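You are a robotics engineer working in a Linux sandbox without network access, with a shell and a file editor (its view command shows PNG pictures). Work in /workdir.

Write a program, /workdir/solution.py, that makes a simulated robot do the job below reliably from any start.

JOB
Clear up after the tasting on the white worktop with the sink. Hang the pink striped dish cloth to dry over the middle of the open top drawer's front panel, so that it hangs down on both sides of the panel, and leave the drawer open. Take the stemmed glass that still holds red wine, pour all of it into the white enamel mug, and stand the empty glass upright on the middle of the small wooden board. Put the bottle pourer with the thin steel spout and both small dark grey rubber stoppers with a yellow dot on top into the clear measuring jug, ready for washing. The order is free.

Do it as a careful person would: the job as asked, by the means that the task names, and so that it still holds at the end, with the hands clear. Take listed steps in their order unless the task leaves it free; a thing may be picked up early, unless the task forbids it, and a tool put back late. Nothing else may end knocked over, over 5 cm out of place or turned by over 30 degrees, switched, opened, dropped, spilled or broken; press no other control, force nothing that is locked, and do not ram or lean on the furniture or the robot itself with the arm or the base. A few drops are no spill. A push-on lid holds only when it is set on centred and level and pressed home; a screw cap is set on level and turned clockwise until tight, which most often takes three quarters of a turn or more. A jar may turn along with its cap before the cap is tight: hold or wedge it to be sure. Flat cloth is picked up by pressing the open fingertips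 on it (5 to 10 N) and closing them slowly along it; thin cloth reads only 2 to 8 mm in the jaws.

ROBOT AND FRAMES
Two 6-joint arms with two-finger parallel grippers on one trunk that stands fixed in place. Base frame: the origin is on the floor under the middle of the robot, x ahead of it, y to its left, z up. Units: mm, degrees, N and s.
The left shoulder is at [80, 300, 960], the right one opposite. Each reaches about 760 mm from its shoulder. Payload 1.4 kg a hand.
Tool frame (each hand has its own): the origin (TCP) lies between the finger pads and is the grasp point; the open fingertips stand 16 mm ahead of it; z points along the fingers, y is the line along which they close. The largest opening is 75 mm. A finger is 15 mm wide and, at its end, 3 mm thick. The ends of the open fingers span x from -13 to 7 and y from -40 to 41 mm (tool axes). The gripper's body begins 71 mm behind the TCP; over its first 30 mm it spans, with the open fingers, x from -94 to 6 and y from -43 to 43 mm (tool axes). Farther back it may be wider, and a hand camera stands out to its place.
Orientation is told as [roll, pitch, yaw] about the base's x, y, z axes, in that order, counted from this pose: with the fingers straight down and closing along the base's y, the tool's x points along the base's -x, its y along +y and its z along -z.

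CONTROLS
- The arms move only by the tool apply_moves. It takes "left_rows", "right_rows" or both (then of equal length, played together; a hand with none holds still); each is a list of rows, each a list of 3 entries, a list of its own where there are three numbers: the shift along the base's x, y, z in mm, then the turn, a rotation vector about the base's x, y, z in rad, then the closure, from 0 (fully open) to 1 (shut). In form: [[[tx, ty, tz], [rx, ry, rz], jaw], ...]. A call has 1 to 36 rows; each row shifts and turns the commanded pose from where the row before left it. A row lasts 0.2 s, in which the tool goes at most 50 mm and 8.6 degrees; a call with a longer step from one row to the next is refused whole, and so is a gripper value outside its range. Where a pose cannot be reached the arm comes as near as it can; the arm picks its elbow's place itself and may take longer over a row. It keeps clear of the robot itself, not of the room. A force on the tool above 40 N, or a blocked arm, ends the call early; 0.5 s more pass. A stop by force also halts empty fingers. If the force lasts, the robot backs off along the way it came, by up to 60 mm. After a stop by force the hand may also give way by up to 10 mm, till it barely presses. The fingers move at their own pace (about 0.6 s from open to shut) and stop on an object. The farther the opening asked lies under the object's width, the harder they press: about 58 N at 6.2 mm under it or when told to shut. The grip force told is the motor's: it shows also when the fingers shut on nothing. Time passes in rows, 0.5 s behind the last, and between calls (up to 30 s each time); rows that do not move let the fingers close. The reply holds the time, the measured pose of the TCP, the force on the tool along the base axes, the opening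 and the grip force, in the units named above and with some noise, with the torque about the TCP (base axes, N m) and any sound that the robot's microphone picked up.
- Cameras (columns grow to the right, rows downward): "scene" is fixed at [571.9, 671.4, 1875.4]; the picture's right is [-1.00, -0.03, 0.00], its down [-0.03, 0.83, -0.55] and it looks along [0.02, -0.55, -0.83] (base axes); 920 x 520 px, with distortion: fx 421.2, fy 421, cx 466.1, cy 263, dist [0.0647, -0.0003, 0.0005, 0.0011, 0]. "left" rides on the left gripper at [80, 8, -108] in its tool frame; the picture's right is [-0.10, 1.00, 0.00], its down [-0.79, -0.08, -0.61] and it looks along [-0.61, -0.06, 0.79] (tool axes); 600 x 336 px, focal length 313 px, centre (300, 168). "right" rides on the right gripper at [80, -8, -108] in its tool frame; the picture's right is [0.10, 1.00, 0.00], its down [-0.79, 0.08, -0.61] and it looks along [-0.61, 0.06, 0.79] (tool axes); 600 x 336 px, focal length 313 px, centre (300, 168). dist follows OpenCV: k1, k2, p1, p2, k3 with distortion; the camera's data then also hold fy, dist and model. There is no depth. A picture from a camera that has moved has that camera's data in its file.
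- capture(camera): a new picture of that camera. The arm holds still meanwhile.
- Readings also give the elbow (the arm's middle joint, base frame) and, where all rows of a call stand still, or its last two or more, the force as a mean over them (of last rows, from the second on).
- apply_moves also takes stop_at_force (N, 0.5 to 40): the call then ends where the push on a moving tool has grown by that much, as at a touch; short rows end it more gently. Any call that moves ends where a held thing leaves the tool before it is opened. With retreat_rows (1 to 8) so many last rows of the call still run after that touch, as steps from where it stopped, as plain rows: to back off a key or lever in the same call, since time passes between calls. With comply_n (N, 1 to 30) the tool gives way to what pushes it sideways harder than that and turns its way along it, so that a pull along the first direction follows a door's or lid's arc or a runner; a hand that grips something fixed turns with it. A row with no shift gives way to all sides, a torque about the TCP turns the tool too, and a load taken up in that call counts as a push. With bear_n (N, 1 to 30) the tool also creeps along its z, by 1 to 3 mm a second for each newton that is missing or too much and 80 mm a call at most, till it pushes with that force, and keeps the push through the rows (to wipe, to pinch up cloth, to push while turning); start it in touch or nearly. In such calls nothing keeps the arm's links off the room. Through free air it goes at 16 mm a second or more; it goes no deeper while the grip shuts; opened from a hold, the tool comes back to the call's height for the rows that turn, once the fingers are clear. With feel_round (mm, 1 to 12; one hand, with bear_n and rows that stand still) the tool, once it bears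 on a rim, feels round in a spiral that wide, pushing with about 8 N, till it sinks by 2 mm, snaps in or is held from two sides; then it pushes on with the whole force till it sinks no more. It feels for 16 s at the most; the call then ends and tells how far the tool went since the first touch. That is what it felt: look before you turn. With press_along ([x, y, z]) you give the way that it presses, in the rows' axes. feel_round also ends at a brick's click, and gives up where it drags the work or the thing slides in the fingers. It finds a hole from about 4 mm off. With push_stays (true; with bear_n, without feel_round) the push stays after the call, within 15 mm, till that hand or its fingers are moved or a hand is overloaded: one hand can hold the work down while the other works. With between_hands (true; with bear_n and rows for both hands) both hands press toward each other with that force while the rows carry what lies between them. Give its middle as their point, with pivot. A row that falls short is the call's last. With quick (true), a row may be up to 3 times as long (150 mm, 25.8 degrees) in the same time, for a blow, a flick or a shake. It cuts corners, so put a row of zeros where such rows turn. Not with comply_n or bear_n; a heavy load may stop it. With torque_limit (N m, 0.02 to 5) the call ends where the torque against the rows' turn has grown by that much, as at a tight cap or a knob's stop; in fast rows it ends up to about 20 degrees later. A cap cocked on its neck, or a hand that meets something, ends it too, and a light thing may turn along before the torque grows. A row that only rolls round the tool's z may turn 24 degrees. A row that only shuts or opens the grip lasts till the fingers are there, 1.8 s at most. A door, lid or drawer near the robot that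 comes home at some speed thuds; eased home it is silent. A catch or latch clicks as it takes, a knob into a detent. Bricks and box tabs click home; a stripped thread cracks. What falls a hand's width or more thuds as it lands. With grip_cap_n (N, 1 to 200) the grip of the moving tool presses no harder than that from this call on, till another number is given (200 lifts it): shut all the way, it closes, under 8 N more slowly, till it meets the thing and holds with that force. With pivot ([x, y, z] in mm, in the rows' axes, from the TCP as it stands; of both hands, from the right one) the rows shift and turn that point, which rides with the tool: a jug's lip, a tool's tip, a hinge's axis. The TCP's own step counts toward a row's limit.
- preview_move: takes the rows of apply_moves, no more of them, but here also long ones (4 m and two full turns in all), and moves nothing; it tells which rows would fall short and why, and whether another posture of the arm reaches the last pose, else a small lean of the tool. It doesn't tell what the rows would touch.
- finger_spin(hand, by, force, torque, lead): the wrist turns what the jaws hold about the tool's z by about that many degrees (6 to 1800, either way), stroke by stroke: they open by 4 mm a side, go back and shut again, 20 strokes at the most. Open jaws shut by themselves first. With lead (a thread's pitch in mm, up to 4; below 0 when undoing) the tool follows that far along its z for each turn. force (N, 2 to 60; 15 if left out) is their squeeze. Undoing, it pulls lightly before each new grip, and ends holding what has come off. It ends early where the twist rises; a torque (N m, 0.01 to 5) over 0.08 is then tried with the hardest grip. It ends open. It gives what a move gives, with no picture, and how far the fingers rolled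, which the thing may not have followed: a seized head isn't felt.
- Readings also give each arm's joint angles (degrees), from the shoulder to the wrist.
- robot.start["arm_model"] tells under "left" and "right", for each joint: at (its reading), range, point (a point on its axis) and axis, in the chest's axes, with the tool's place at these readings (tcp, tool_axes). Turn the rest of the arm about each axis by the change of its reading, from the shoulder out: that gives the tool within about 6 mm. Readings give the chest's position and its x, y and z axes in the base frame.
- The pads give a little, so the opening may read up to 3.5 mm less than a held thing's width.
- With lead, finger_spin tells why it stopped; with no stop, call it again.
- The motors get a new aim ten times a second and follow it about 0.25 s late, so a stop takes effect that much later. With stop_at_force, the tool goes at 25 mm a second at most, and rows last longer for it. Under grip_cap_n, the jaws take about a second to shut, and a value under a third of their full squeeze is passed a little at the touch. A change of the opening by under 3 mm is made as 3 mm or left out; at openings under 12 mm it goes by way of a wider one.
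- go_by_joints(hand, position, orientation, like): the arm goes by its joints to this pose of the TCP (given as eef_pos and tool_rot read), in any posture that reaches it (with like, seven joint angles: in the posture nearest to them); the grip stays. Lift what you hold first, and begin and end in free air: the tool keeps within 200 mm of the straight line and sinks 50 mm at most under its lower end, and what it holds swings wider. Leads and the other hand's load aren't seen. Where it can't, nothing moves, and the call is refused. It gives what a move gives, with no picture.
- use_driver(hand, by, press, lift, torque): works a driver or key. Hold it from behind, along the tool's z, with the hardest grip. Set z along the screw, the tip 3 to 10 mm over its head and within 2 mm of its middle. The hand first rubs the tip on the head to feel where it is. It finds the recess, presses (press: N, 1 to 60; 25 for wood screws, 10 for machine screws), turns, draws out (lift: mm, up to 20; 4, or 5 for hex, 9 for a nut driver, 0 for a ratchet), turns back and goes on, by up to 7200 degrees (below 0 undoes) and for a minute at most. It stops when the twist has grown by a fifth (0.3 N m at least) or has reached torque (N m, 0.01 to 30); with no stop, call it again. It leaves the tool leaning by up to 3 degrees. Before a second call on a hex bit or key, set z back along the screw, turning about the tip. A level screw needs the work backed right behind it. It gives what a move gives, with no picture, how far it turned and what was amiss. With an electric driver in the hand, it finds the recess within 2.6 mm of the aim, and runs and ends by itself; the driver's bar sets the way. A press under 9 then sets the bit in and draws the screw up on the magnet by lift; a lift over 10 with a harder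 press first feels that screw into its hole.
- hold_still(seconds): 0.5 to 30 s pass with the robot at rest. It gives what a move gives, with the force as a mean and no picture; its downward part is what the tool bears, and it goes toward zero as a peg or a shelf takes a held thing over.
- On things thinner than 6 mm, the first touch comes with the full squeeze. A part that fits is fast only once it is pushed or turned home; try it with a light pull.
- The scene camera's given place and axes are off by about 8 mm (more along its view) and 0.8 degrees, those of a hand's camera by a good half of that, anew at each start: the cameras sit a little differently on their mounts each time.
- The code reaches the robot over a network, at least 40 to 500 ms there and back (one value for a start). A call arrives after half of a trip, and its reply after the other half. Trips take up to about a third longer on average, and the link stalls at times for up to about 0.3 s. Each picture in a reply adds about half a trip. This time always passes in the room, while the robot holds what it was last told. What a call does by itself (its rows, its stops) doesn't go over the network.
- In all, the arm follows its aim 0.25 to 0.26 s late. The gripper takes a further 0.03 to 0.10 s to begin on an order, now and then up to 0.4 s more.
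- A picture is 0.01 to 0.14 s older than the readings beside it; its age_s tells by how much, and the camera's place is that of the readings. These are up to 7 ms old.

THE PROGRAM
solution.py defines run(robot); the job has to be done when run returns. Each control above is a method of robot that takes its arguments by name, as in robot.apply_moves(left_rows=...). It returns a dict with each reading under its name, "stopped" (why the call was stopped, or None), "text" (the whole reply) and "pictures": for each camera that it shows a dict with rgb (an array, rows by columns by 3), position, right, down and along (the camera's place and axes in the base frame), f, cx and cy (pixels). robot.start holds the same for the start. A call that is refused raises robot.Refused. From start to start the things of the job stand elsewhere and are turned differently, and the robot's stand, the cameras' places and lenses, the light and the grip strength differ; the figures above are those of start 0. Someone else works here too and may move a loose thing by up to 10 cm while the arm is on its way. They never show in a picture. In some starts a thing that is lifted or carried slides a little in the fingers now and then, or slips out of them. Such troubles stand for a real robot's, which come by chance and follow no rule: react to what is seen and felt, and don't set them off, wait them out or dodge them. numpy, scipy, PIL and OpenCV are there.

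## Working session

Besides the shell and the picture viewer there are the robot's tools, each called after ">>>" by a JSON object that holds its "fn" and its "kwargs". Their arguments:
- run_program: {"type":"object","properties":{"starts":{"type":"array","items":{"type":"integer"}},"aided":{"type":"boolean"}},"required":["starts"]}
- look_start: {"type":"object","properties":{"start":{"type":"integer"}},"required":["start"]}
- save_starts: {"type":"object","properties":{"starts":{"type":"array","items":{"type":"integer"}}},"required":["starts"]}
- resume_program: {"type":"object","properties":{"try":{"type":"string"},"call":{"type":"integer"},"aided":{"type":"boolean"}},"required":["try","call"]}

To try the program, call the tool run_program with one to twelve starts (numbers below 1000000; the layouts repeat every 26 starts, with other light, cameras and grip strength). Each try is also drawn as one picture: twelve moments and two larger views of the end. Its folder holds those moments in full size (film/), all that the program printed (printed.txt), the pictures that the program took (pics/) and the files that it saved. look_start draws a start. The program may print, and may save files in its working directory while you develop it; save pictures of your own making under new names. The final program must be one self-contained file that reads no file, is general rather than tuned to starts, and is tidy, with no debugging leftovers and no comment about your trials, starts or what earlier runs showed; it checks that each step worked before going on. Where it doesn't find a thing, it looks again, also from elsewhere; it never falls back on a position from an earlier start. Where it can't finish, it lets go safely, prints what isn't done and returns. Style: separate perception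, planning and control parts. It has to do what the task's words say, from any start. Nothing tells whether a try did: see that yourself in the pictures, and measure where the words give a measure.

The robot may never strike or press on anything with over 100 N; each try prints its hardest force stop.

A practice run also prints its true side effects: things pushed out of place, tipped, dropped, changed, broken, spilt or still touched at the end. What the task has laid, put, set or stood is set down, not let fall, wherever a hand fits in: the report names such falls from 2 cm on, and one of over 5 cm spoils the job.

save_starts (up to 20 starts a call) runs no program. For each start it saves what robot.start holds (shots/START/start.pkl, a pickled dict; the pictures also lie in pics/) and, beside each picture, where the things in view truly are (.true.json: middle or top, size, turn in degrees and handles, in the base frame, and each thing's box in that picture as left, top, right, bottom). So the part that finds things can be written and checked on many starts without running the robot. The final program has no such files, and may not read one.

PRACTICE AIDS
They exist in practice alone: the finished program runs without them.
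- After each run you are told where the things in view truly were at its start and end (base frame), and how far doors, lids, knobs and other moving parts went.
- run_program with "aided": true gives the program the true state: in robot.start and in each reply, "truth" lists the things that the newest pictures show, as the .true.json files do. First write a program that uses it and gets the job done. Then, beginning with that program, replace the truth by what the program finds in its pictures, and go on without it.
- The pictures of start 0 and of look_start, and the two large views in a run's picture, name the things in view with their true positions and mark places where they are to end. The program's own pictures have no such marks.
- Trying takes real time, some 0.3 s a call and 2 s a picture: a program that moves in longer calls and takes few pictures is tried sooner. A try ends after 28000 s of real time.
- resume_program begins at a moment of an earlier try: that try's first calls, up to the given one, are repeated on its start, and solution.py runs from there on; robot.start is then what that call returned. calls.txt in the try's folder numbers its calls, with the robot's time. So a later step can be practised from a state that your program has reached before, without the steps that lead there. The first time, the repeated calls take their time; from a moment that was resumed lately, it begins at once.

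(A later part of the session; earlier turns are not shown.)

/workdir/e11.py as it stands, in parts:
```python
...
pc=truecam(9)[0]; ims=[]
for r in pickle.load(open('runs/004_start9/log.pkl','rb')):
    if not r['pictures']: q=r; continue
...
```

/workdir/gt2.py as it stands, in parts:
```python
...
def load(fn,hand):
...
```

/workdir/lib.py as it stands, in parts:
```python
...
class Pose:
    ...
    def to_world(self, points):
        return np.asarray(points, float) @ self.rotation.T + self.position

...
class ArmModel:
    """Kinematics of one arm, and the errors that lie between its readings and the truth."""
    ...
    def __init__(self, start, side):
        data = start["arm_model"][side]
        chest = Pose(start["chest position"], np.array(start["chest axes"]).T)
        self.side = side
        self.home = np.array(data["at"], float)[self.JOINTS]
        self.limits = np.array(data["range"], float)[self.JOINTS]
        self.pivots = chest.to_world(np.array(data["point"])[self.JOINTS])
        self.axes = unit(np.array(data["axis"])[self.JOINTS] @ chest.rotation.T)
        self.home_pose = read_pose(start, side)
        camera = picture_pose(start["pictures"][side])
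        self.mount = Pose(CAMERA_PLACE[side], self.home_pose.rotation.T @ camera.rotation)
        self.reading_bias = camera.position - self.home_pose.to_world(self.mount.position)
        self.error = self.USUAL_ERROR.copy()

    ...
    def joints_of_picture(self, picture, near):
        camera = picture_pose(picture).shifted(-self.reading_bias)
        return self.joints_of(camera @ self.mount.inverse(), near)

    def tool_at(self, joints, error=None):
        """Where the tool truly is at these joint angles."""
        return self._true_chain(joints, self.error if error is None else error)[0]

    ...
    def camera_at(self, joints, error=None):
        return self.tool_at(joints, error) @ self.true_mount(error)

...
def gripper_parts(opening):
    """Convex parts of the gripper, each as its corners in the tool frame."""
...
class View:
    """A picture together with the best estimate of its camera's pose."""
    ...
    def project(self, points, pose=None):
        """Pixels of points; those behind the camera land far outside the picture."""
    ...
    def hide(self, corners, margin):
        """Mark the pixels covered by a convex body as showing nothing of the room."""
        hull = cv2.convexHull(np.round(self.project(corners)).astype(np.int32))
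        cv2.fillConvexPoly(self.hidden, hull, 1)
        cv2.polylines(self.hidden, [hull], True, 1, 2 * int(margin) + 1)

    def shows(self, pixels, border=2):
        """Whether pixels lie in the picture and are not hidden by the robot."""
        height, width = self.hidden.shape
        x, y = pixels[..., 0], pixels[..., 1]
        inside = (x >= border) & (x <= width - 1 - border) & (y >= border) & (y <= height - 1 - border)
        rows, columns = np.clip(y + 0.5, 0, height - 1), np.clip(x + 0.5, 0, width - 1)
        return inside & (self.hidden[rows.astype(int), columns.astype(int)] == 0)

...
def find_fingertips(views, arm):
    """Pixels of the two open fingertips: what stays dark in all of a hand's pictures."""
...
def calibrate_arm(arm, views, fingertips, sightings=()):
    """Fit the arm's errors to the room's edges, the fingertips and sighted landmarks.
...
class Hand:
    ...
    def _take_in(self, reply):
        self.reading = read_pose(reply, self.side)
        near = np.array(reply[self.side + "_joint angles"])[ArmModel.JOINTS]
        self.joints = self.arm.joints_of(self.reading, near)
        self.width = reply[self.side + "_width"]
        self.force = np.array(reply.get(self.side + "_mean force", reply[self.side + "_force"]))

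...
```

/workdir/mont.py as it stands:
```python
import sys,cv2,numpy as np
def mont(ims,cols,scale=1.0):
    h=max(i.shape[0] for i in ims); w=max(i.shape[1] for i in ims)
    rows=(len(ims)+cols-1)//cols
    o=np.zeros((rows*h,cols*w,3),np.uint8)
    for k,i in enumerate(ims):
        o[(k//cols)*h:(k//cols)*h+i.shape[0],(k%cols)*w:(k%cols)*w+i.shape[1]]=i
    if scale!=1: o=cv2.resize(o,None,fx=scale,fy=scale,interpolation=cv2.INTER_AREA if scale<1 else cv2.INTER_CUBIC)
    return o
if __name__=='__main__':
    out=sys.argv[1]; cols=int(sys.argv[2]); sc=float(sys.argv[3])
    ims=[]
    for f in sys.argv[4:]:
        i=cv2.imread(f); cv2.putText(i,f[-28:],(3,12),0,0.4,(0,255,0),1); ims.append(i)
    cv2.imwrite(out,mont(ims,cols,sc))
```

>>> {"fn": "run_program", "kwargs": {"starts": [110,112,115,116,119,124,125,127,131,148], "aided": true}}

```text
start 110: the program ran to its end; ended at 28 s after 27 calls; force stops 0; side effects: none; picture: runs/010_start110/film.png
truly, at the start (base frame, mm): dish cloth middle [721.0, -249.0, 911.0], its own corners [[563.0, -404.0, 907.0], [865.0, -407.0, 911.0], [873.0, -103.0, 911.0], [571.0, -101.0, 910.0]], 100% lying open; used tasting glass middle [650.0, 150.0, 986.0], turned 0.0 degrees; enamel mug middle [785.0, 140.0, 950.0], turned 0.0 degrees; wooden box lid middle [691.0, -4.0, 915.0], turned -142.0 degrees; vacuum stopper middle [610.0, 230.0, 927.0], turned 0.0 degrees; measuring jug middle [626.0, 425.0, 984.0], turned 90.0 degrees; vacuum stopper middle [610.0, 290.0, 927.0], turned 0.0 degrees; bottle pourer middle [687.0, 260.0, 948.0], turned 0.0 degrees; top drawer middle [674.0, -259.0, 787.0], slid to 150.0 (shut 0.0, open 475.0); opened wine bottle middle [355.0, -715.0, 1030.0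], turned 180.0 degrees
truly, at the end (base frame, mm): dish cloth middle [721.0, -249.0, 911.0], its own corners [[563.0, -404.0, 907.0], [865.0, -407.0, 911.0], [873.0, -103.0, 911.0], [571.0, -101.0, 910.0]], 100% lying open; used tasting glass middle [650.0, 150.0, 986.0], turned 0.0 degrees; enamel mug middle [785.0, 140.0, 950.0], turned 0.0 degrees; wooden box lid middle [691.0, -4.0, 915.0], turned -142.0 degrees; vacuum stopper middle [610.0, 230.0, 927.0], turned 0.0 degrees; measuring jug middle [626.0, 425.0, 984.0], turned 90.0 degrees; vacuum stopper middle [610.0, 290.0, 927.0], turned 0.0 degrees; bottle pourer middle [687.0, 260.0, 948.0], turned 0.0 degrees; top drawer middle [674.0, -259.0, 787.0], slid to 150.0 (shut 0.0, open 475.0)
truly, parts that move: top drawer slides from 0 (shut) to 475 (open) mm: 150 at the start, 150 to 150 on the way, 150 at the end

start 112: the program ran to its end; ended at 28 s after 27 calls; force stops 0; side effects: none; picture: runs/010_start112/film.png
truly, at the start (base frame, mm): dish cloth middle [721.0, -199.0, 911.0], its own corners [[563.0, -354.0, 907.0], [865.0, -357.0, 911.0], [873.0, -53.0, 911.0], [571.0, -51.0, 910.0]], 100% lying open; used tasting glass middle [650.0, 200.0, 986.0], turned 0.0 degrees; enamel mug middle [785.0, 190.0, 950.0], turned 0.0 degrees; wooden box lid middle [682.0, 42.0, 915.0], turned 90.0 degrees; vacuum stopper middle [610.0, 280.0, 927.0], turned 0.0 degrees; measuring jug middle [626.0, 475.0, 984.0], turned 90.0 degrees; vacuum stopper middle [610.0, 340.0, 927.0], turned 0.0 degrees; bottle pourer middle [687.0, 310.0, 948.0], turned 0.0 degrees; top drawer middle [674.0, -209.0, 787.0], slid to 150.0 (shut 0.0, open 475.0); opened wine bottle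 middle [355.0, -665.0, 1030.0], turned 180.0 degrees; opened wine bottle middle [245.0, -665.0, 1030.0], turned 180.0 degrees
truly, at the end (base frame, mm): dish cloth middle [721.0, -199.0, 911.0], its own corners [[563.0, -354.0, 907.0], [865.0, -357.0, 911.0], [873.0, -53.0, 911.0], [571.0, -51.0, 910.0]], 100% lying open; used tasting glass middle [650.0, 200.0, 986.0], turned 0.0 degrees; enamel mug middle [785.0, 190.0, 950.0], turned 0.0 degrees; wooden box lid middle [682.0, 42.0, 915.0], turned 90.0 degrees; vacuum stopper middle [610.0, 280.0, 927.0], turned 0.0 degrees; measuring jug middle [626.0, 475.0, 984.0], turned 90.0 degrees; vacuum stopper middle [610.0, 340.0, 927.0], turned 0.0 degrees; bottle pourer middle [687.0, 310.0, 948.0], turned 0.0 degrees; top drawer middle [674.0, -209.0, 787.0], slid to 150.0 (shut 0.0, open 475.0)
truly, parts that move: top drawer slides from 0 (shut) to 475 (open) mm: 150 at the start, 150 to 150 on the way, 150 at the end

start 115: the program ran to its end; ended at 29 s after 27 calls; force stops 0; side effects: none; picture: runs/010_start115/film.png
truly, at the start (base frame, mm): dish cloth middle [721.0, -249.0, 911.0], its own corners [[563.0, -404.0, 907.0], [865.0, -407.0, 911.0], [873.0, -103.0, 911.0], [571.0, -101.0, 910.0]], 100% lying open; used tasting glass middle [650.0, 150.0, 986.0], turned 0.0 degrees; enamel mug middle [785.0, 140.0, 950.0], turned 0.0 degrees; wooden box lid middle [663.0, -12.0, 915.0], turned -26.0 degrees; vacuum stopper middle [610.0, 230.0, 927.0], turned 0.0 degrees; measuring jug middle [626.0, 425.0, 984.0], turned 90.0 degrees; vacuum stopper middle [610.0, 290.0, 927.0], turned 0.0 degrees; bottle pourer middle [687.0, 260.0, 948.0], turned 0.0 degrees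; top drawer middle [674.0, -259.0, 787.0], slid to 150.0 (shut 0.0, open 475.0); opened wine bottle middle [355.0, -715.0, 1030.0], turned 180.0 degrees
truly, at the end (base frame, mm): dish cloth middle [721.0, -249.0, 911.0], its own corners [[563.0, -404.0, 907.0], [865.0, -407.0, 911.0], [873.0, -103.0, 911.0], [571.0, -101.0, 910.0]], 100% lying open; used tasting glass middle [650.0, 150.0, 986.0], turned 0.0 degrees; enamel mug middle [785.0, 140.0, 950.0], turned 0.0 degrees; wooden box lid middle [663.0, -12.0, 915.0], turned -26.0 degrees; vacuum stopper middle [610.0, 230.0, 927.0], turned 0.0 degrees; measuring jug middle [626.0, 425.0, 984.0], turned 90.0 degrees; vacuum stopper middle [610.0, 290.0, 927.0], turned 0.0 degrees; bottle pourer middle [687.0, 260.0, 948.0], turned 0.0 degrees; top drawer middle [674.0, -259.0, 787.0], slid to 150.0 (shut 0.0, open 475.0)
truly, parts that move: top drawer slides from 0 (shut) to 475 (open) mm: 150 at the start, 150 to 150 on the way, 150 at the end

start 116: the program ran to its end; ended at 33 s after 27 calls; force stops 0; side effects: none; picture: runs/010_start116/film.png
truly, at the start (base frame, mm): dish cloth middle [721.0, -199.0, 911.0], its own corners [[563.0, -354.0, 907.0], [865.0, -357.0, 911.0], [873.0, -53.0, 911.0], [571.0, -51.0, 910.0]], 100% lying open; used tasting glass middle [650.0, 200.0, 986.0], turned 0.0 degrees; enamel mug middle [785.0, 190.0, 950.0], turned 0.0 degrees; wooden box lid middle [689.0, 46.0, 915.0], turned 85.0 degrees; vacuum stopper middle [610.0, 280.0, 927.0], turned 0.0 degrees; measuring jug middle [626.0, 475.0, 984.0], turned 90.0 degrees; vacuum stopper middle [610.0, 340.0, 927.0], turned 0.0 degrees; bottle pourer middle [687.0, 310.0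, 948.0], turned 0.0 degrees; top drawer middle [674.0, -209.0, 787.0], slid to 150.0 (shut 0.0, open 475.0); opened wine bottle middle [355.0, -665.0, 1030.0], turned 180.0 degrees; opened wine bottle middle [245.0, -665.0, 1030.0], turned 180.0 degrees
truly, at the end (base frame, mm): dish cloth middle [721.0, -199.0, 911.0], its own corners [[563.0, -354.0, 907.0], [865.0, -357.0, 911.0], [873.0, -53.0, 911.0], [571.0, -51.0, 910.0]], 100% lying open; used tasting glass middle [650.0, 200.0, 986.0], turned 0.0 degrees; enamel mug middle [785.0, 190.0, 950.0], turned 0.0 degrees; wooden box lid middle [689.0, 46.0, 915.0], turned 85.0 degrees; vacuum stopper middle [610.0, 280.0, 927.0], turned 0.0 degrees; measuring jug middle [626.0, 475.0, 984.0], turned 90.0 degrees; vacuum stopper middle [610.0, 340.0, 927.0], turned 0.0 degrees; bottle pourer middle [687.0, 310.0, 948.0], turned 0.0 degrees; top drawer middle [674.0, -209.0, 787.0], slid to 150.0 (shut 0.0, open 475.0)
truly, parts that move: top drawer slides from 0 (shut) to 475 (open) mm: 150 at the start, 150 to 150 on the way, 150 at the end

start 119: the program ran to its end; ended at 31 s after 27 calls; force stops 0; side effects: none; picture: runs/010_start119/film.png
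truly, at the start (base frame, mm): dish cloth middle [721.0, -199.0, 911.0], its own corners [[563.0, -354.0, 907.0], [865.0, -357.0, 911.0], [873.0, -53.0, 911.0], [571.0, -51.0, 910.0]], 100% lying open; used tasting glass middle [650.0, 200.0, 986.0], turned 0.0 degrees; enamel mug middle [785.0, 190.0, 950.0], turned 0.0 degrees; wooden box lid middle [669.0, 27.0, 915.0], turned -12.0 degrees; vacuum stopper middle [610.0, 280.0, 927.0], turned 0.0 degrees; measuring jug middle [626.0, 475.0, 984.0], turned 90.0 degrees; vacuum stopper middle [610.0, 340.0, 927.0], turned 0.0 degrees; bottle pourer middle [687.0, 310.0, 948.0], turned 0.0 degrees; top drawer middle [674.0, -209.0, 787.0], slid to 150.0 (shut 0.0, open 475.0); opened wine bottle middle [355.0, -665.0, 1030.0], turned 180.0 degrees; opened wine bottle middle [245.0, -665.0, 1030.0], turned 180.0 degrees
truly, at the end (base frame, mm): dish cloth middle [721.0, -199.0, 911.0], its own corners [[563.0, -354.0, 907.0], [865.0, -357.0, 911.0], [873.0, -53.0, 911.0], [571.0, -51.0, 910.0]], 100% lying open; used tasting glass middle [650.0, 200.0, 986.0], turned 0.0 degrees; enamel mug middle [785.0, 190.0, 950.0], turned 0.0 degrees; wooden box lid middle [669.0, 27.0, 915.0], turned -12.0 degrees; vacuum stopper middle [610.0, 280.0, 927.0], turned 0.0 degrees; measuring jug middle [626.0, 475.0, 984.0], turned 90.0 degrees; vacuum stopper middle [610.0, 340.0, 927.0], turned 0.0 degrees; bottle pourer middle [687.0, 310.0, 948.0], turned 0.0 degrees; top drawer middle [674.0, -209.0, 787.0], slid to 150.0 (shut 0.0, open 475.0)
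truly, parts that move: top drawer slides from 0 (shut) to 475 (open) mm: 150 at the start, 150 to 150 on the way, 150 at the end

start 124: the program ran to its end; ended at 43 s after 27 calls; force stops 0; side effects: none; picture: runs/010_start124/film.png
truly, at the start (base frame, mm): dish cloth middle [721.0, -199.0, 911.0], its own corners [[563.0, -354.0, 907.0], [865.0, -357.0, 911.0], [873.0, -53.0, 911.0], [571.0, -51.0, 910.0]], 100% lying open; used tasting glass middle [650.0, 200.0, 986.0], turned 0.0 degrees; enamel mug middle [785.0, 190.0, 950.0], turned 0.0 degrees; wooden box lid middle [728.0, 38.0, 915.0], turned -179.0 degrees; vacuum stopper middle [610.0, 280.0, 927.0], turned 0.0 degrees; measuring jug middle [626.0, 475.0, 984.0], turned 90.0 degrees; vacuum stopper middle [610.0, 340.0, 927.0], turned 0.0 degrees; bottle pourer middle [687.0, 310.0, 948.0], turned 0.0 degrees; top drawer middle [674.0, -209.0, 787.0], slid to 150.0 (shut 0.0, open 475.0); opened wine bottle middle [355.0, -665.0, 1030.0], turned 180.0 degrees; opened wine bottle middle [245.0, -665.0, 1030.0], turned 180.0 degrees
truly, at the end (base frame, mm): dish cloth middle [721.0, -199.0, 911.0], its own corners [[563.0, -354.0, 907.0], [865.0, -357.0, 911.0], [873.0, -53.0, 911.0], [571.0, -51.0, 910.0]], 100% lying open; used tasting glass middle [650.0, 200.0, 986.0], turned 0.0 degrees; enamel mug middle [785.0, 190.0, 950.0], turned 0.0 degrees; wooden box lid middle [728.0, 38.0, 915.0], turned -179.0 degrees; vacuum stopper middle [610.0, 280.0, 927.0], turned 0.0 degrees; measuring jug middle [626.0, 475.0, 984.0], turned 90.0 degrees; vacuum stopper middle [610.0, 340.0, 927.0], turned 0.0 degrees; bottle pourer middle [687.0, 310.0, 948.0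], turned 0.0 degrees; top drawer middle [674.0, -209.0, 787.0], slid to 150.0 (shut 0.0, open 475.0)
truly, parts that move: top drawer slides from 0 (shut) to 475 (open) mm: 150 at the start, 150 to 150 on the way, 150 at the end

start 125: the program ran to its end; ended at 36 s after 27 calls; force stops 0; side effects: none; picture: runs/010_start125/film.png
truly, at the start (base frame, mm): dish cloth middle [721.0, -249.0, 911.0], its own corners [[563.0, -404.0, 907.0], [865.0, -407.0, 911.0], [873.0, -103.0, 911.0], [571.0, -101.0, 910.0]], 100% lying open; used tasting glass middle [650.0, 150.0, 986.0], turned 0.0 degrees; enamel mug middle [785.0, 140.0, 950.0], turned 0.0 degrees; wooden box lid middle [663.0, -25.0, 915.0], turned -10.0 degrees; vacuum stopper middle [610.0, 230.0, 927.0], turned 0.0 degrees; measuring jug middle [626.0, 425.0, 984.0], turned 90.0 degrees; vacuum stopper middle [610.0, 290.0, 927.0], turned 0.0 degrees; bottle pourer middle [687.0, 260.0, 948.0], turned 0.0 degrees; top drawer middle [674.0, -259.0, 787.0], slid to 150.0 (shut 0.0, open 475.0); opened wine bottle middle [355.0, -715.0, 1030.0], turned 180.0 degrees
truly, at the end (base frame, mm): dish cloth middle [721.0, -249.0, 911.0], its own corners [[563.0, -404.0, 907.0], [865.0, -407.0, 911.0], [873.0, -103.0, 911.0], [571.0, -101.0, 910.0]], 100% lying open; used tasting glass middle [650.0, 150.0, 986.0], turned 0.0 degrees; enamel mug middle [785.0, 140.0, 950.0], turned 0.0 degrees; wooden box lid middle [663.0, -25.0, 915.0], turned -10.0 degrees; vacuum stopper middle [610.0, 230.0, 927.0], turned 0.0 degrees; measuring jug middle [626.0, 425.0, 984.0], turned 90.0 degrees; vacuum stopper middle [610.0, 290.0, 927.0], turned 0.0 degrees; bottle pourer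 middle [687.0, 260.0, 948.0], turned 0.0 degrees; top drawer middle [674.0, -259.0, 787.0], slid to 150.0 (shut 0.0, open 475.0)
truly, parts that move: top drawer slides from 0 (shut) to 475 (open) mm: 150 at the start, 150 to 150 on the way, 150 at the end

start 127: the program ran to its end; ended at 29 s after 27 calls; force stops 0; side effects: none; picture: runs/010_start127/film.png
truly, at the start (base frame, mm): dish cloth middle [721.0, -199.0, 911.0], its own corners [[563.0, -354.0, 907.0], [865.0, -357.0, 911.0], [873.0, -53.0, 911.0], [571.0, -51.0, 910.0]], 100% lying open; used tasting glass middle [650.0, 200.0, 986.0], turned 0.0 degrees; enamel mug middle [785.0, 190.0, 950.0], turned 0.0 degrees; wooden box lid middle [636.0, 53.0, 915.0], turned -74.0 degrees; vacuum stopper middle [610.0, 280.0, 927.0], turned 0.0 degrees; measuring jug middle [626.0, 475.0, 984.0], turned 90.0 degrees; vacuum stopper middle [610.0, 340.0, 927.0], turned 0.0 degrees; bottle pourer middle [687.0, 310.0, 948.0], turned 0.0 degrees; top drawer middle [674.0, -209.0, 787.0], slid to 150.0 (shut 0.0, open 475.0); opened wine bottle middle [355.0, -665.0, 1030.0], turned 180.0 degrees; opened wine bottle middle [245.0, -665.0, 1030.0], turned 180.0 degrees
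truly, at the end (base frame, mm): dish cloth middle [721.0, -199.0, 911.0], its own corners [[563.0, -354.0, 907.0], [865.0, -357.0, 911.0], [873.0, -53.0, 911.0], [571.0, -51.0, 910.0]], 100% lying open; used tasting glass middle [650.0, 200.0, 986.0], turned 0.0 degrees; enamel mug middle [785.0, 190.0, 950.0], turned 0.0 degrees; wooden box lid middle [636.0, 53.0, 915.0], turned -74.0 degrees; vacuum stopper middle [610.0, 280.0, 927.0], turned 0.0 degrees; measuring jug middle [626.0, 475.0, 984.0], turned 90.0 degrees; vacuum stopper middle [610.0, 340.0, 927.0], turned 0.0 degrees; bottle pourer middle [687.0, 310.0, 948.0], turned 0.0 degrees; top drawer middle [674.0, -209.0, 787.0], slid to 150.0 (shut 0.0, open 475.0)
truly, parts that move: top drawer slides from 0 (shut) to 475 (open) mm: 150 at the start, 150 to 150 on the way, 150 at the end

start 131: the program ran to its end; ended at 35 s after 27 calls; force stops 0; side effects: none; picture: runs/010_start131/film.png
truly, at the start (base frame, mm): dish cloth middle [721.0, -199.0, 911.0], its own corners [[563.0, -354.0, 907.0], [865.0, -357.0, 911.0], [873.0, -53.0, 911.0], [571.0, -51.0, 910.0]], 100% lying open; used tasting glass middle [650.0, 200.0, 986.0], turned 0.0 degrees; enamel mug middle [785.0, 190.0, 950.0], turned 0.0 degrees; wooden box lid middle [649.0, 60.0, 915.0], turned 176.0 degrees; vacuum stopper middle [610.0, 280.0, 927.0], turned 0.0 degrees; measuring jug middle [626.0, 475.0, 984.0], turned 90.0 degrees; vacuum stopper middle [610.0, 340.0, 927.0], turned 0.0 degrees; bottle pourer middle [687.0, 310.0, 948.0], turned 0.0 degrees; top drawer middle [674.0, -209.0, 787.0], slid to 150.0 (shut 0.0, open 475.0); opened wine bottle middle [355.0, -665.0, 1030.0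], turned 180.0 degrees; opened wine bottle middle [245.0, -665.0, 1030.0], turned 180.0 degrees
truly, at the end (base frame, mm): dish cloth middle [721.0, -199.0, 911.0], its own corners [[563.0, -354.0, 907.0], [865.0, -357.0, 911.0], [873.0, -53.0, 911.0], [571.0, -51.0, 910.0]], 100% lying open; used tasting glass middle [650.0, 200.0, 986.0], turned 0.0 degrees; enamel mug middle [785.0, 190.0, 950.0], turned 0.0 degrees; wooden box lid middle [649.0, 60.0, 915.0], turned 176.0 degrees; vacuum stopper middle [610.0, 280.0, 927.0], turned 0.0 degrees; measuring jug middle [626.0, 475.0, 984.0], turned 90.0 degrees; vacuum stopper middle [610.0, 340.0, 927.0], turned 0.0 degrees; bottle pourer middle [687.0, 310.0, 948.0], turned 0.0 degrees; top drawer middle [674.0, -209.0, 787.0], slid to 150.0 (shut 0.0, open 475.0)
truly, parts that move: top drawer slides from 0 (shut) to 475 (open) mm: 150 at the start, 150 to 150 on the way, 150 at the end

start 148: the program ran to its end; ended at 30 s after 27 calls; force stops 0; side effects: none; picture: runs/010_start148/film.png
truly, at the start (base frame, mm): dish cloth middle [721.0, -199.0, 911.0], its own corners [[563.0, -354.0, 907.0], [865.0, -357.0, 911.0], [873.0, -53.0, 911.0], [571.0, -51.0, 910.0]], 100% lying open; used tasting glass middle [650.0, 200.0, 986.0], turned 0.0 degrees; enamel mug middle [785.0, 190.0, 950.0], turned 0.0 degrees; wooden box lid middle [643.0, 51.0, 915.0], turned -99.0 degrees; vacuum stopper middle [610.0, 280.0, 927.0], turned 0.0 degrees; measuring jug middle [626.0, 475.0, 984.0], turned 90.0 degrees; vacuum stopper middle [610.0, 340.0, 927.0], turned 0.0 degrees; bottle pourer middle [687.0, 310.0, 948.0], turned 0.0 degrees; top drawer middle [674.0, -209.0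, 787.0], slid to 150.0 (shut 0.0, open 475.0); opened wine bottle middle [355.0, -665.0, 1030.0], turned 180.0 degrees; opened wine bottle middle [245.0, -665.0, 1030.0], turned 180.0 degrees
truly, at the end (base frame, mm): dish cloth middle [721.0, -199.0, 911.0], its own corners [[563.0, -354.0, 907.0], [865.0, -357.0, 911.0], [873.0, -53.0, 911.0], [571.0, -51.0, 910.0]], 100% lying open; used tasting glass middle [650.0, 200.0, 986.0], turned 0.0 degrees; enamel mug middle [785.0, 190.0, 950.0], turned 0.0 degrees; wooden box lid middle [643.0, 51.0, 915.0], turned -99.0 degrees; vacuum stopper middle [610.0, 280.0, 927.0], turned 0.0 degrees; measuring jug middle [626.0, 475.0, 984.0], turned 90.0 degrees; vacuum stopper middle [610.0, 340.0, 927.0], turned 0.0 degrees; bottle pourer middle [687.0, 310.0, 948.0], turned 0.0 degrees; top drawer middle [674.0, -209.0, 787.0], slid to 150.0 (shut 0.0, open 475.0)
truly, parts that move: top drawer slides from 0 (shut) to 475 (open) mm: 150 at the start, 150 to 150 on the way, 150 at the end
```

```bash
cd /workdir; cat > ds.py <<'E'
import pickle,glob,sys,time,numpy as np,cv2
from lib import *
from mont import mont
np.set_printoptions(precision=1,suppress=True,linewidth=190)
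def replay(run,side,upto=None):
    L=pickle.load(open(run+'/log.pkl','rb')); A=ArmModel(L[0][2],side); V=[]; last=L[0][2]
    for i,(n,k,r) in enumerate(L[:upto]):
        if side+'_width' in r: last=r
        if n=='capture' and k['camera']==side:
            p=r['pictures'][side]; q=A.joints_of_picture(p,np.array(last[side+'_joint angles'])[A.JOINTS])
            v=View(p,A.camera_at(q)); v.joints=q; v.call=i; v.width=last[side+'_width']; v.truth=r.get('truth')
            for part in gripper_parts(v.width): v.hide(A.tool_at(q).to_world(part),3)
            V.append(v)
    return L,A,V
def truth(L):
    T={}
    for t in L[0][2]['truth']: T.setdefault(t['name'],[]).append(np.array(t['centre'],float))
    return dict(glass=T['used tasting glass'][0],mug=T['enamel mug'][0]-[16,0,0],board=T['wooden box lid'][0],stoppers=sorted(T['vacuum stopper'],key=lambda c:c[1]),pourer=T['bottle pourer'][0],jug=T['measuring jug'][0]-[0,15,0],cloth=T['dish cloth'][0],drawer=T['top drawer'][0])
RUNS=sorted(glob.glob('runs/010_*'))
def stage1(run,side):
    import os
    L,A,V=replay(run,side); f=f'{run}/cal_{side}.pkl'
    if os.path.exists(f):
        A.error,tips=pickle.load(open(f,'rb'))
        for v in V: v.pose=A.camera_at(v.joints)
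    else:
        tips=find_fingertips(V,A); calibrate_arm(A,V,tips); pickle.dump((A.error,tips),open(f,'wb'))
    return L,A,V,tips
if __name__=='__main__':
    for run in RUNS:
        for side in('left','right'):
            t=time.time(); L,A,V,tips=stage1(run,side); T=truth(L); out=[]
            for v in V:
                h=cv2.cvtColor(v.rgb,cv2.COLOR_RGB2HSV); m=((h[...,0]>14)&(h[...,0]<30)&(h[...,1]>130)&(h[...,2]>80)).astype(np.uint8)
                n,l,st,c=cv2.connectedComponentsWithStats(m); D=np.array([c[i] for i in range(1,n) if 6<st[i,4]<400] or [[-99,-99]])
                d=D-v.project(T['stoppers'][0]+[0,0,16]); d=d[np.linalg.norm(d,axis=1).argmin()]
                out.append(d.round().astype(int).tolist() if np.linalg.norm(d)<25 else None)
            print(run[-3:],side[0],A.error[3:6],A.error[9:15],out,round(time.time()-t,1))
E
python3 ds.py; python3 - <<'E'
import cv2,glob
from mont import mont
f=sorted(glob.glob('/workdir/runs/010_start125/pics/*_left.png'))[1:]+sorted(glob.glob('/workdir/runs/010_start125/pics/*_right.png'))[1:]
cv2.imwrite('/workdir/v/a.png',mont([cv2.imread(x)[::-1,::-1] for x in f],3,0.9))
E
```

```text
110 l [2.3 0.5 1.9] [10.8 -1.3 -0.1  0.4 -1.4 -0.2] [[1, -1], [3, -3], [1, -4], [0, -3], [0, -1], [-2, -2], [3, -3]] 4.3
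110 r [-2.1  0.8 -0.6] [-7.4  4.2  1.3 -1.1  1.6 -2. ] [None, [0, 0], None, None, None] 2.7
112 l [ 2.9 -1.7 -1.4] [12.9 -1.  -0.2 -1.5 -3.1 -7.2] [[0, -1], [2, -3], [0, -4], [-1, -3], [0, -3], [-2, -5], [3, -4]] 5.3
112 r [-1.9 -0.1 -2. ] [-6.5  2.7  1.4  0.6 -1.2  5.4] [None, None, None, None, None] 4.5
115 l [3.1 2.2 1. ] [13.7 -2.2 -0.8  2.2  1.7 -3.4] [[-1, 0], [0, -1], [-1, -3], [-3, -3], [-2, -2], [-4, -3], [0, -2]] 2.6
115 r [ 2.8 -3.5  1.1] [12.6 -0.8 -0.3 -3.3 -3.3 -8.2] [None, [-1, 0], None, None, None] 2.0
116 l [-3.   0.1  1.1] [-11.1   0.1   2.2   0.7  -5.5   1. ] [[-1, -1], [0, -2], [-2, -4], [-3, -4], [-4, -3], [-8, -6], None] 3.3
116 r [-1.1  1.5 -2.9] [-3.4  7.3  1.   3.1 -1.   1.1] [None, None, None, None, None] 1.9
119 l [-0.4  0.5  4.1] [ -0.5   1.5   0.8   2.1   1.3 -10.3] [[1, 2], [4, 2], [3, 2], [-1, 2], [-2, 4], [-5, 3], [0, 6]] 2.9
119 r [ 0.6 -0.4 -2. ] [3.9 3.8 0.6 2.7 2.7 6.5] [None, [-1, 0], None, None, None] 1.9
124 l [-3.8  0.4  4.1] [-14.8   3.    1.6  -3.4  -2.4  -4.2] [[-1, -1], [0, 0], [-1, -3], [-3, -3], [-3, -2], [-5, -4], [-2, -3]] 3.1
124 r [-0.9 -1.2 -0.6] [-2.3  0.8  1.4  0.9 -5.3  6.8] [None, [-1, 0], None, None, None] 2.0
125 l [ 1.6 -2.5 -0.3] [ 7.8  2.1  0.2  6.2  1.3 12.6] [[1, 0], [4, -2], [4, -4], [-1, -3], [1, -1], [1, -1], [3, -3]] 3.2
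125 r [ 0.6 -0.1 -1. ] [ 3.8  4.6  0.6 -2.9  3.5 -2.1] [None, [0, 0], None, [21, 10], None] 2.1
127 l [ 4.9 -2.8 -3.1] [20.8  0.5 -1.7  0.2  2.2 -1.4] [[0, 0], [1, -1], [-1, -3], [-2, -2], [-3, -2], [-6, -4], [0, -2]] 3.1
127 r [-0.9 -0.1 -1.8] [-2.4  3.1  1.   5.  -4.8  6.2] [None, None, None, None, None] 2.2
131 l [-1.6  0.3 -0.1] [-5.3 -1.2  1.4  0.3 -3.3  2.2] [[2, -1], [4, -2], [1, -3], [-2, -3], [-1, -2], [-5, -4], [1, -3]] 2.8
131 r [ 1.2  3.5 -3.2] [ 6.2  9.7  0.1  1.9  1.4 -2.7] [None, None, None, [18, 9], None] 2.1
148 l [-1.2 -1.2  2.2] [-3.4  1.9  1.2  2.1  1.7  3.5] [[1, -1], [3, -2], [2, -4], [-1, -3], [-1, -3], [-3, -2], [3, -5]] 2.8
148 r [-3.4  0.7  2.3] [-12.6   0.7   1.8   2.3   1.1   1.9] [None, None, None, None, None] 1.9
```

View /workdir/v/a.png

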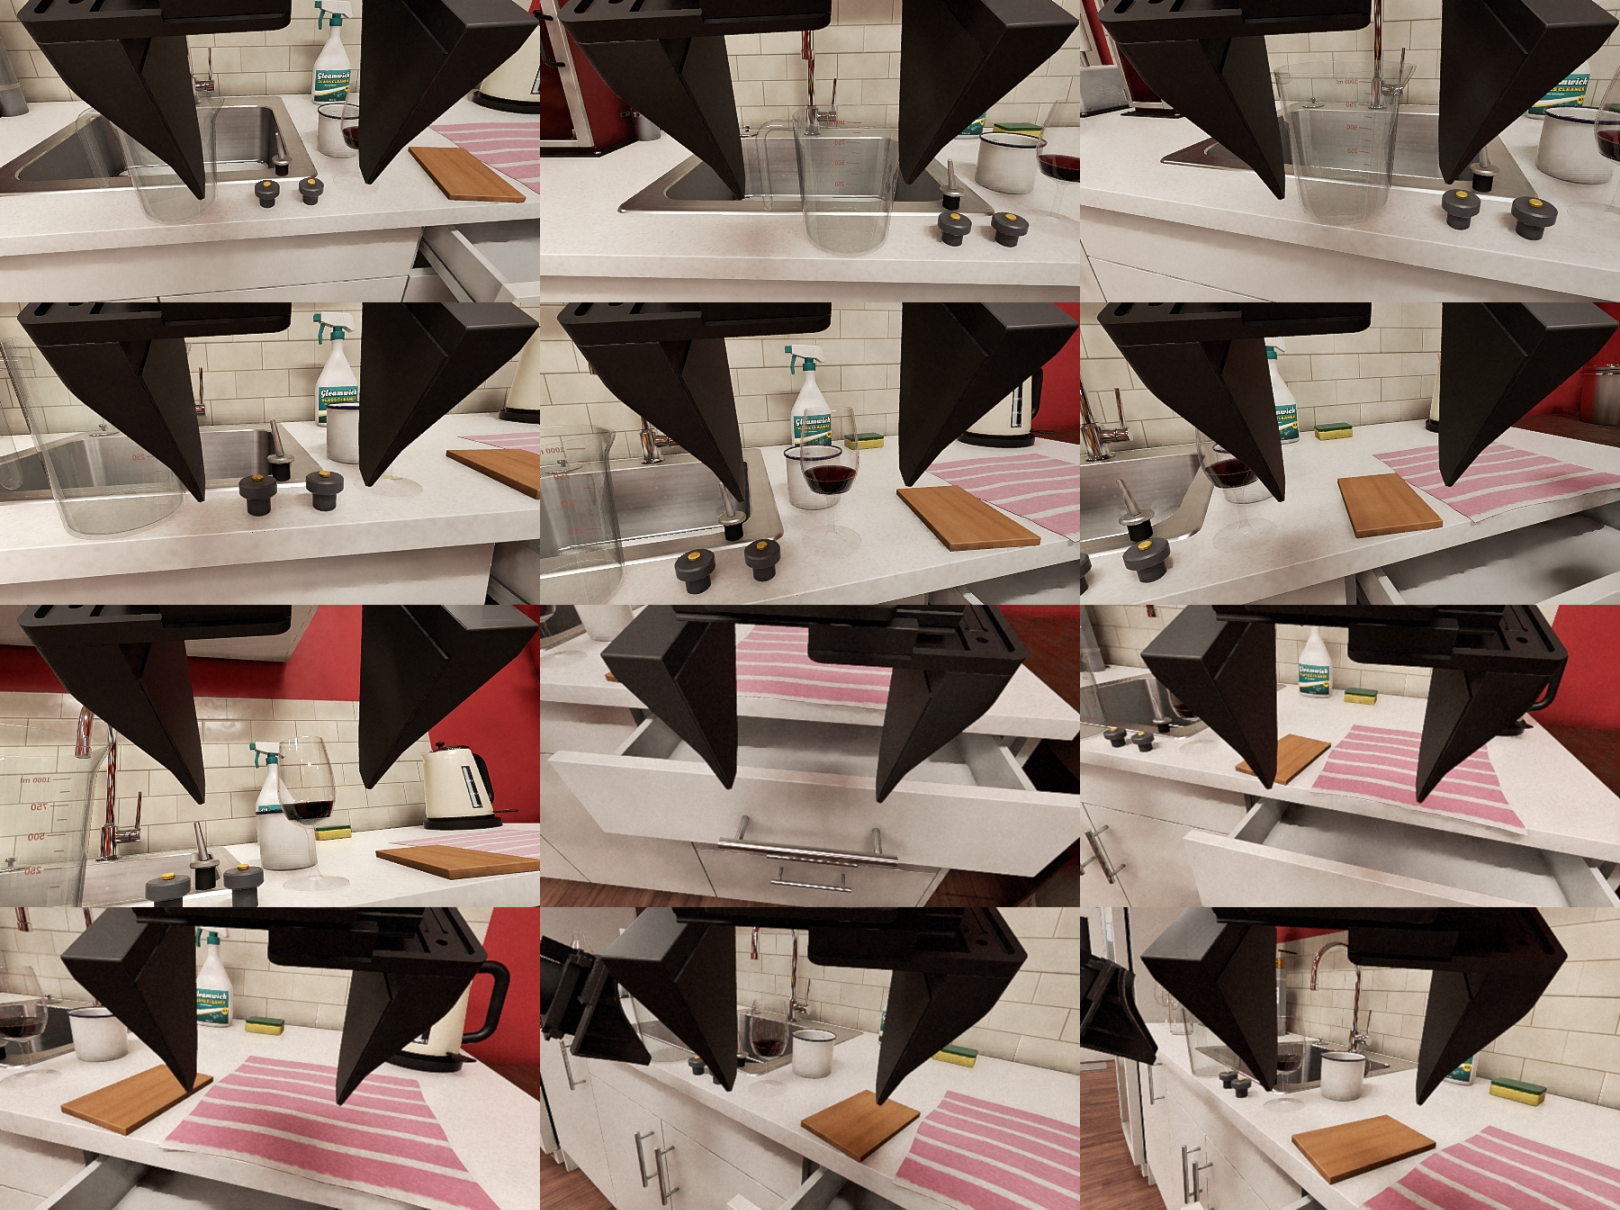

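```bash
cd /workdir; python3 - <<'E'
from ds import *
# colour statistics after white balance
def tone(v):
    rgb=cv2.GaussianBlur(v.rgb,(0,0),.8).astype(np.float32); hi=rgb.max(2); pale=(hi-rgb.min(2)<0.25*hi)&(hi>90)
    w=np.percentile(rgb[pale],80,axis=0); return rgb/w,w
for run in RUNS:
  for side in ('left','right'):
    L,A,V,tips=stage1(run,side); T=truth(L); out=[]
    v=V[4 if side=='left' else 3]; t,w=tone(v); h=cv2.cvtColor(t,cv2.COLOR_RGB2HSV)
    def at(X,r=1):
        x,y=v.project(X).round().astype(int); return np.median(h[y-r:y+r+1,x-r:x+r+1].reshape(-1,3),0)*[1,100,100] if v.shows(v.project(X),4) else np.zeros(3)
    s=T['stoppers'][0]
    print(run[-3:],side[0],w.astype(int),*[n+str(at(X).astype(int)) for n,X in(('stop',s+[-17,0,5]),('wine',T['glass']+[0,0,0]),('wood',T['board']),('mug',T['mug']+[-40,0,20]),('cork',T['pourer']+[-10,0,-28]),('pink',T['cloth']+[-125,110,0]))])
E
```

```text
110 l [199 192 183] stop[ 6  8 20] wine[352  89   5] wood[26 56 79] mug[10 17 42] cork[19 36  6] pink[0 0 0]
110 r [185 177 164] stop[215   3  95] wine[ 6 83 11] wood[27 57 79] mug[216   3 103] cork[0 0 0] pink[344  36  88]
112 l [211 199 187] stop[345   7  25] wine[359  91   6] wood[25 55 78] mug[ 3 72 15] cork[24 32  5] pink[338  23  97]
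112 r [200 190 179] stop[230   2  97] wine[ 5 47 11] wood[25 55 79] mug[224   2 105] cork[0 0 0] pink[349  43  72]
115 l [199 184 172] stop[331   6  22] wine[359  87  13] wood[25 56 76] mug[346   7  58] cork[20 36  6] pink[0 0 0]
115 r [191 179 170] stop[0 0 0] wine[ 3 83 10] wood[24 58 72] mug[202   3 104] cork[0 0 0] pink[344  40  76]
116 l [249 235 221] stop[349   7  31] wine[359  80  10] wood[30 49 86] mug[ 7 13 48] cork[22 31  7] pink[335  16  98]
116 r [254 237 219] stop[221   2  85] wine[ 5 72 18] wood[30 50 90] mug[189   4 105] cork[0 0 0] pink[350  42  79]
119 l [190 176 166] stop[312   7  22] wine[ 6 73 11] wood[25 59 74] mug[ 5 81 10] cork[13 31  5] pink[339  26  95]
119 r [184 172 169] stop[235   1  99] wine[359  68  12] wood[24 59 68] mug[210   1 101] cork[0 0 0] pink[348  46  61]
124 l [206 194 183] stop[325   5  25] wine[359  88   4] wood[25 56 76] mug[ 7 41 24] cork[32 38  4] pink[337  23  92]
124 r [226 209 194] stop[204   3  84] wine[ 9 55 13] wood[28 52 85] mug[190   2 100] cork[0 0 0] pink[350  43  72]
125 l [201 189 177] stop[351  11  23] wine[359  92  13] wood[27 55 80] mug[ 5 83 17] cork[23 33  6] pink[0 0 0]
125 r [201 186 175] stop[213   2  89] wine[ 7 84 10] wood[25 60 73] mug[202   3 105] cork[0 0 0] pink[347  38  84]
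127 l [246 220 201] stop[ 4 11 26] wine[359  93   6] wood[29 54 82] mug[ 8 69 19] cork[24 38  7] pink[337  17  97]
127 r [210 206 199] stop[22  4 58] wine[ 9 45 20] wood[29 52 86] mug[198   2 104] cork[0 0 0] pink[349  39  80]
131 l [254 253 250] stop[346   9  34] wine[357  88  10] wood[28 52 84] mug[359  81  16] cork[18 23  9] pink[336  17  94]
131 r [217 206 201] stop[26  4 74] wine[ 7 59 17] wood[32 49 89] mug[174   3 105] cork[0 0 0] pink[349  37  80]
148 l [194 189 187] stop[306   6  23] wine[359  88   4] wood[25 56 77] mug[341   5  59] cork[356  14   5] pink[331  21  99]
148 r [234 217 209] stop[207   3  78] wine[ 3 67 14] wood[25 54 79] mug[191   2 104] cork[21 19 11] pink[346  42  73]
```

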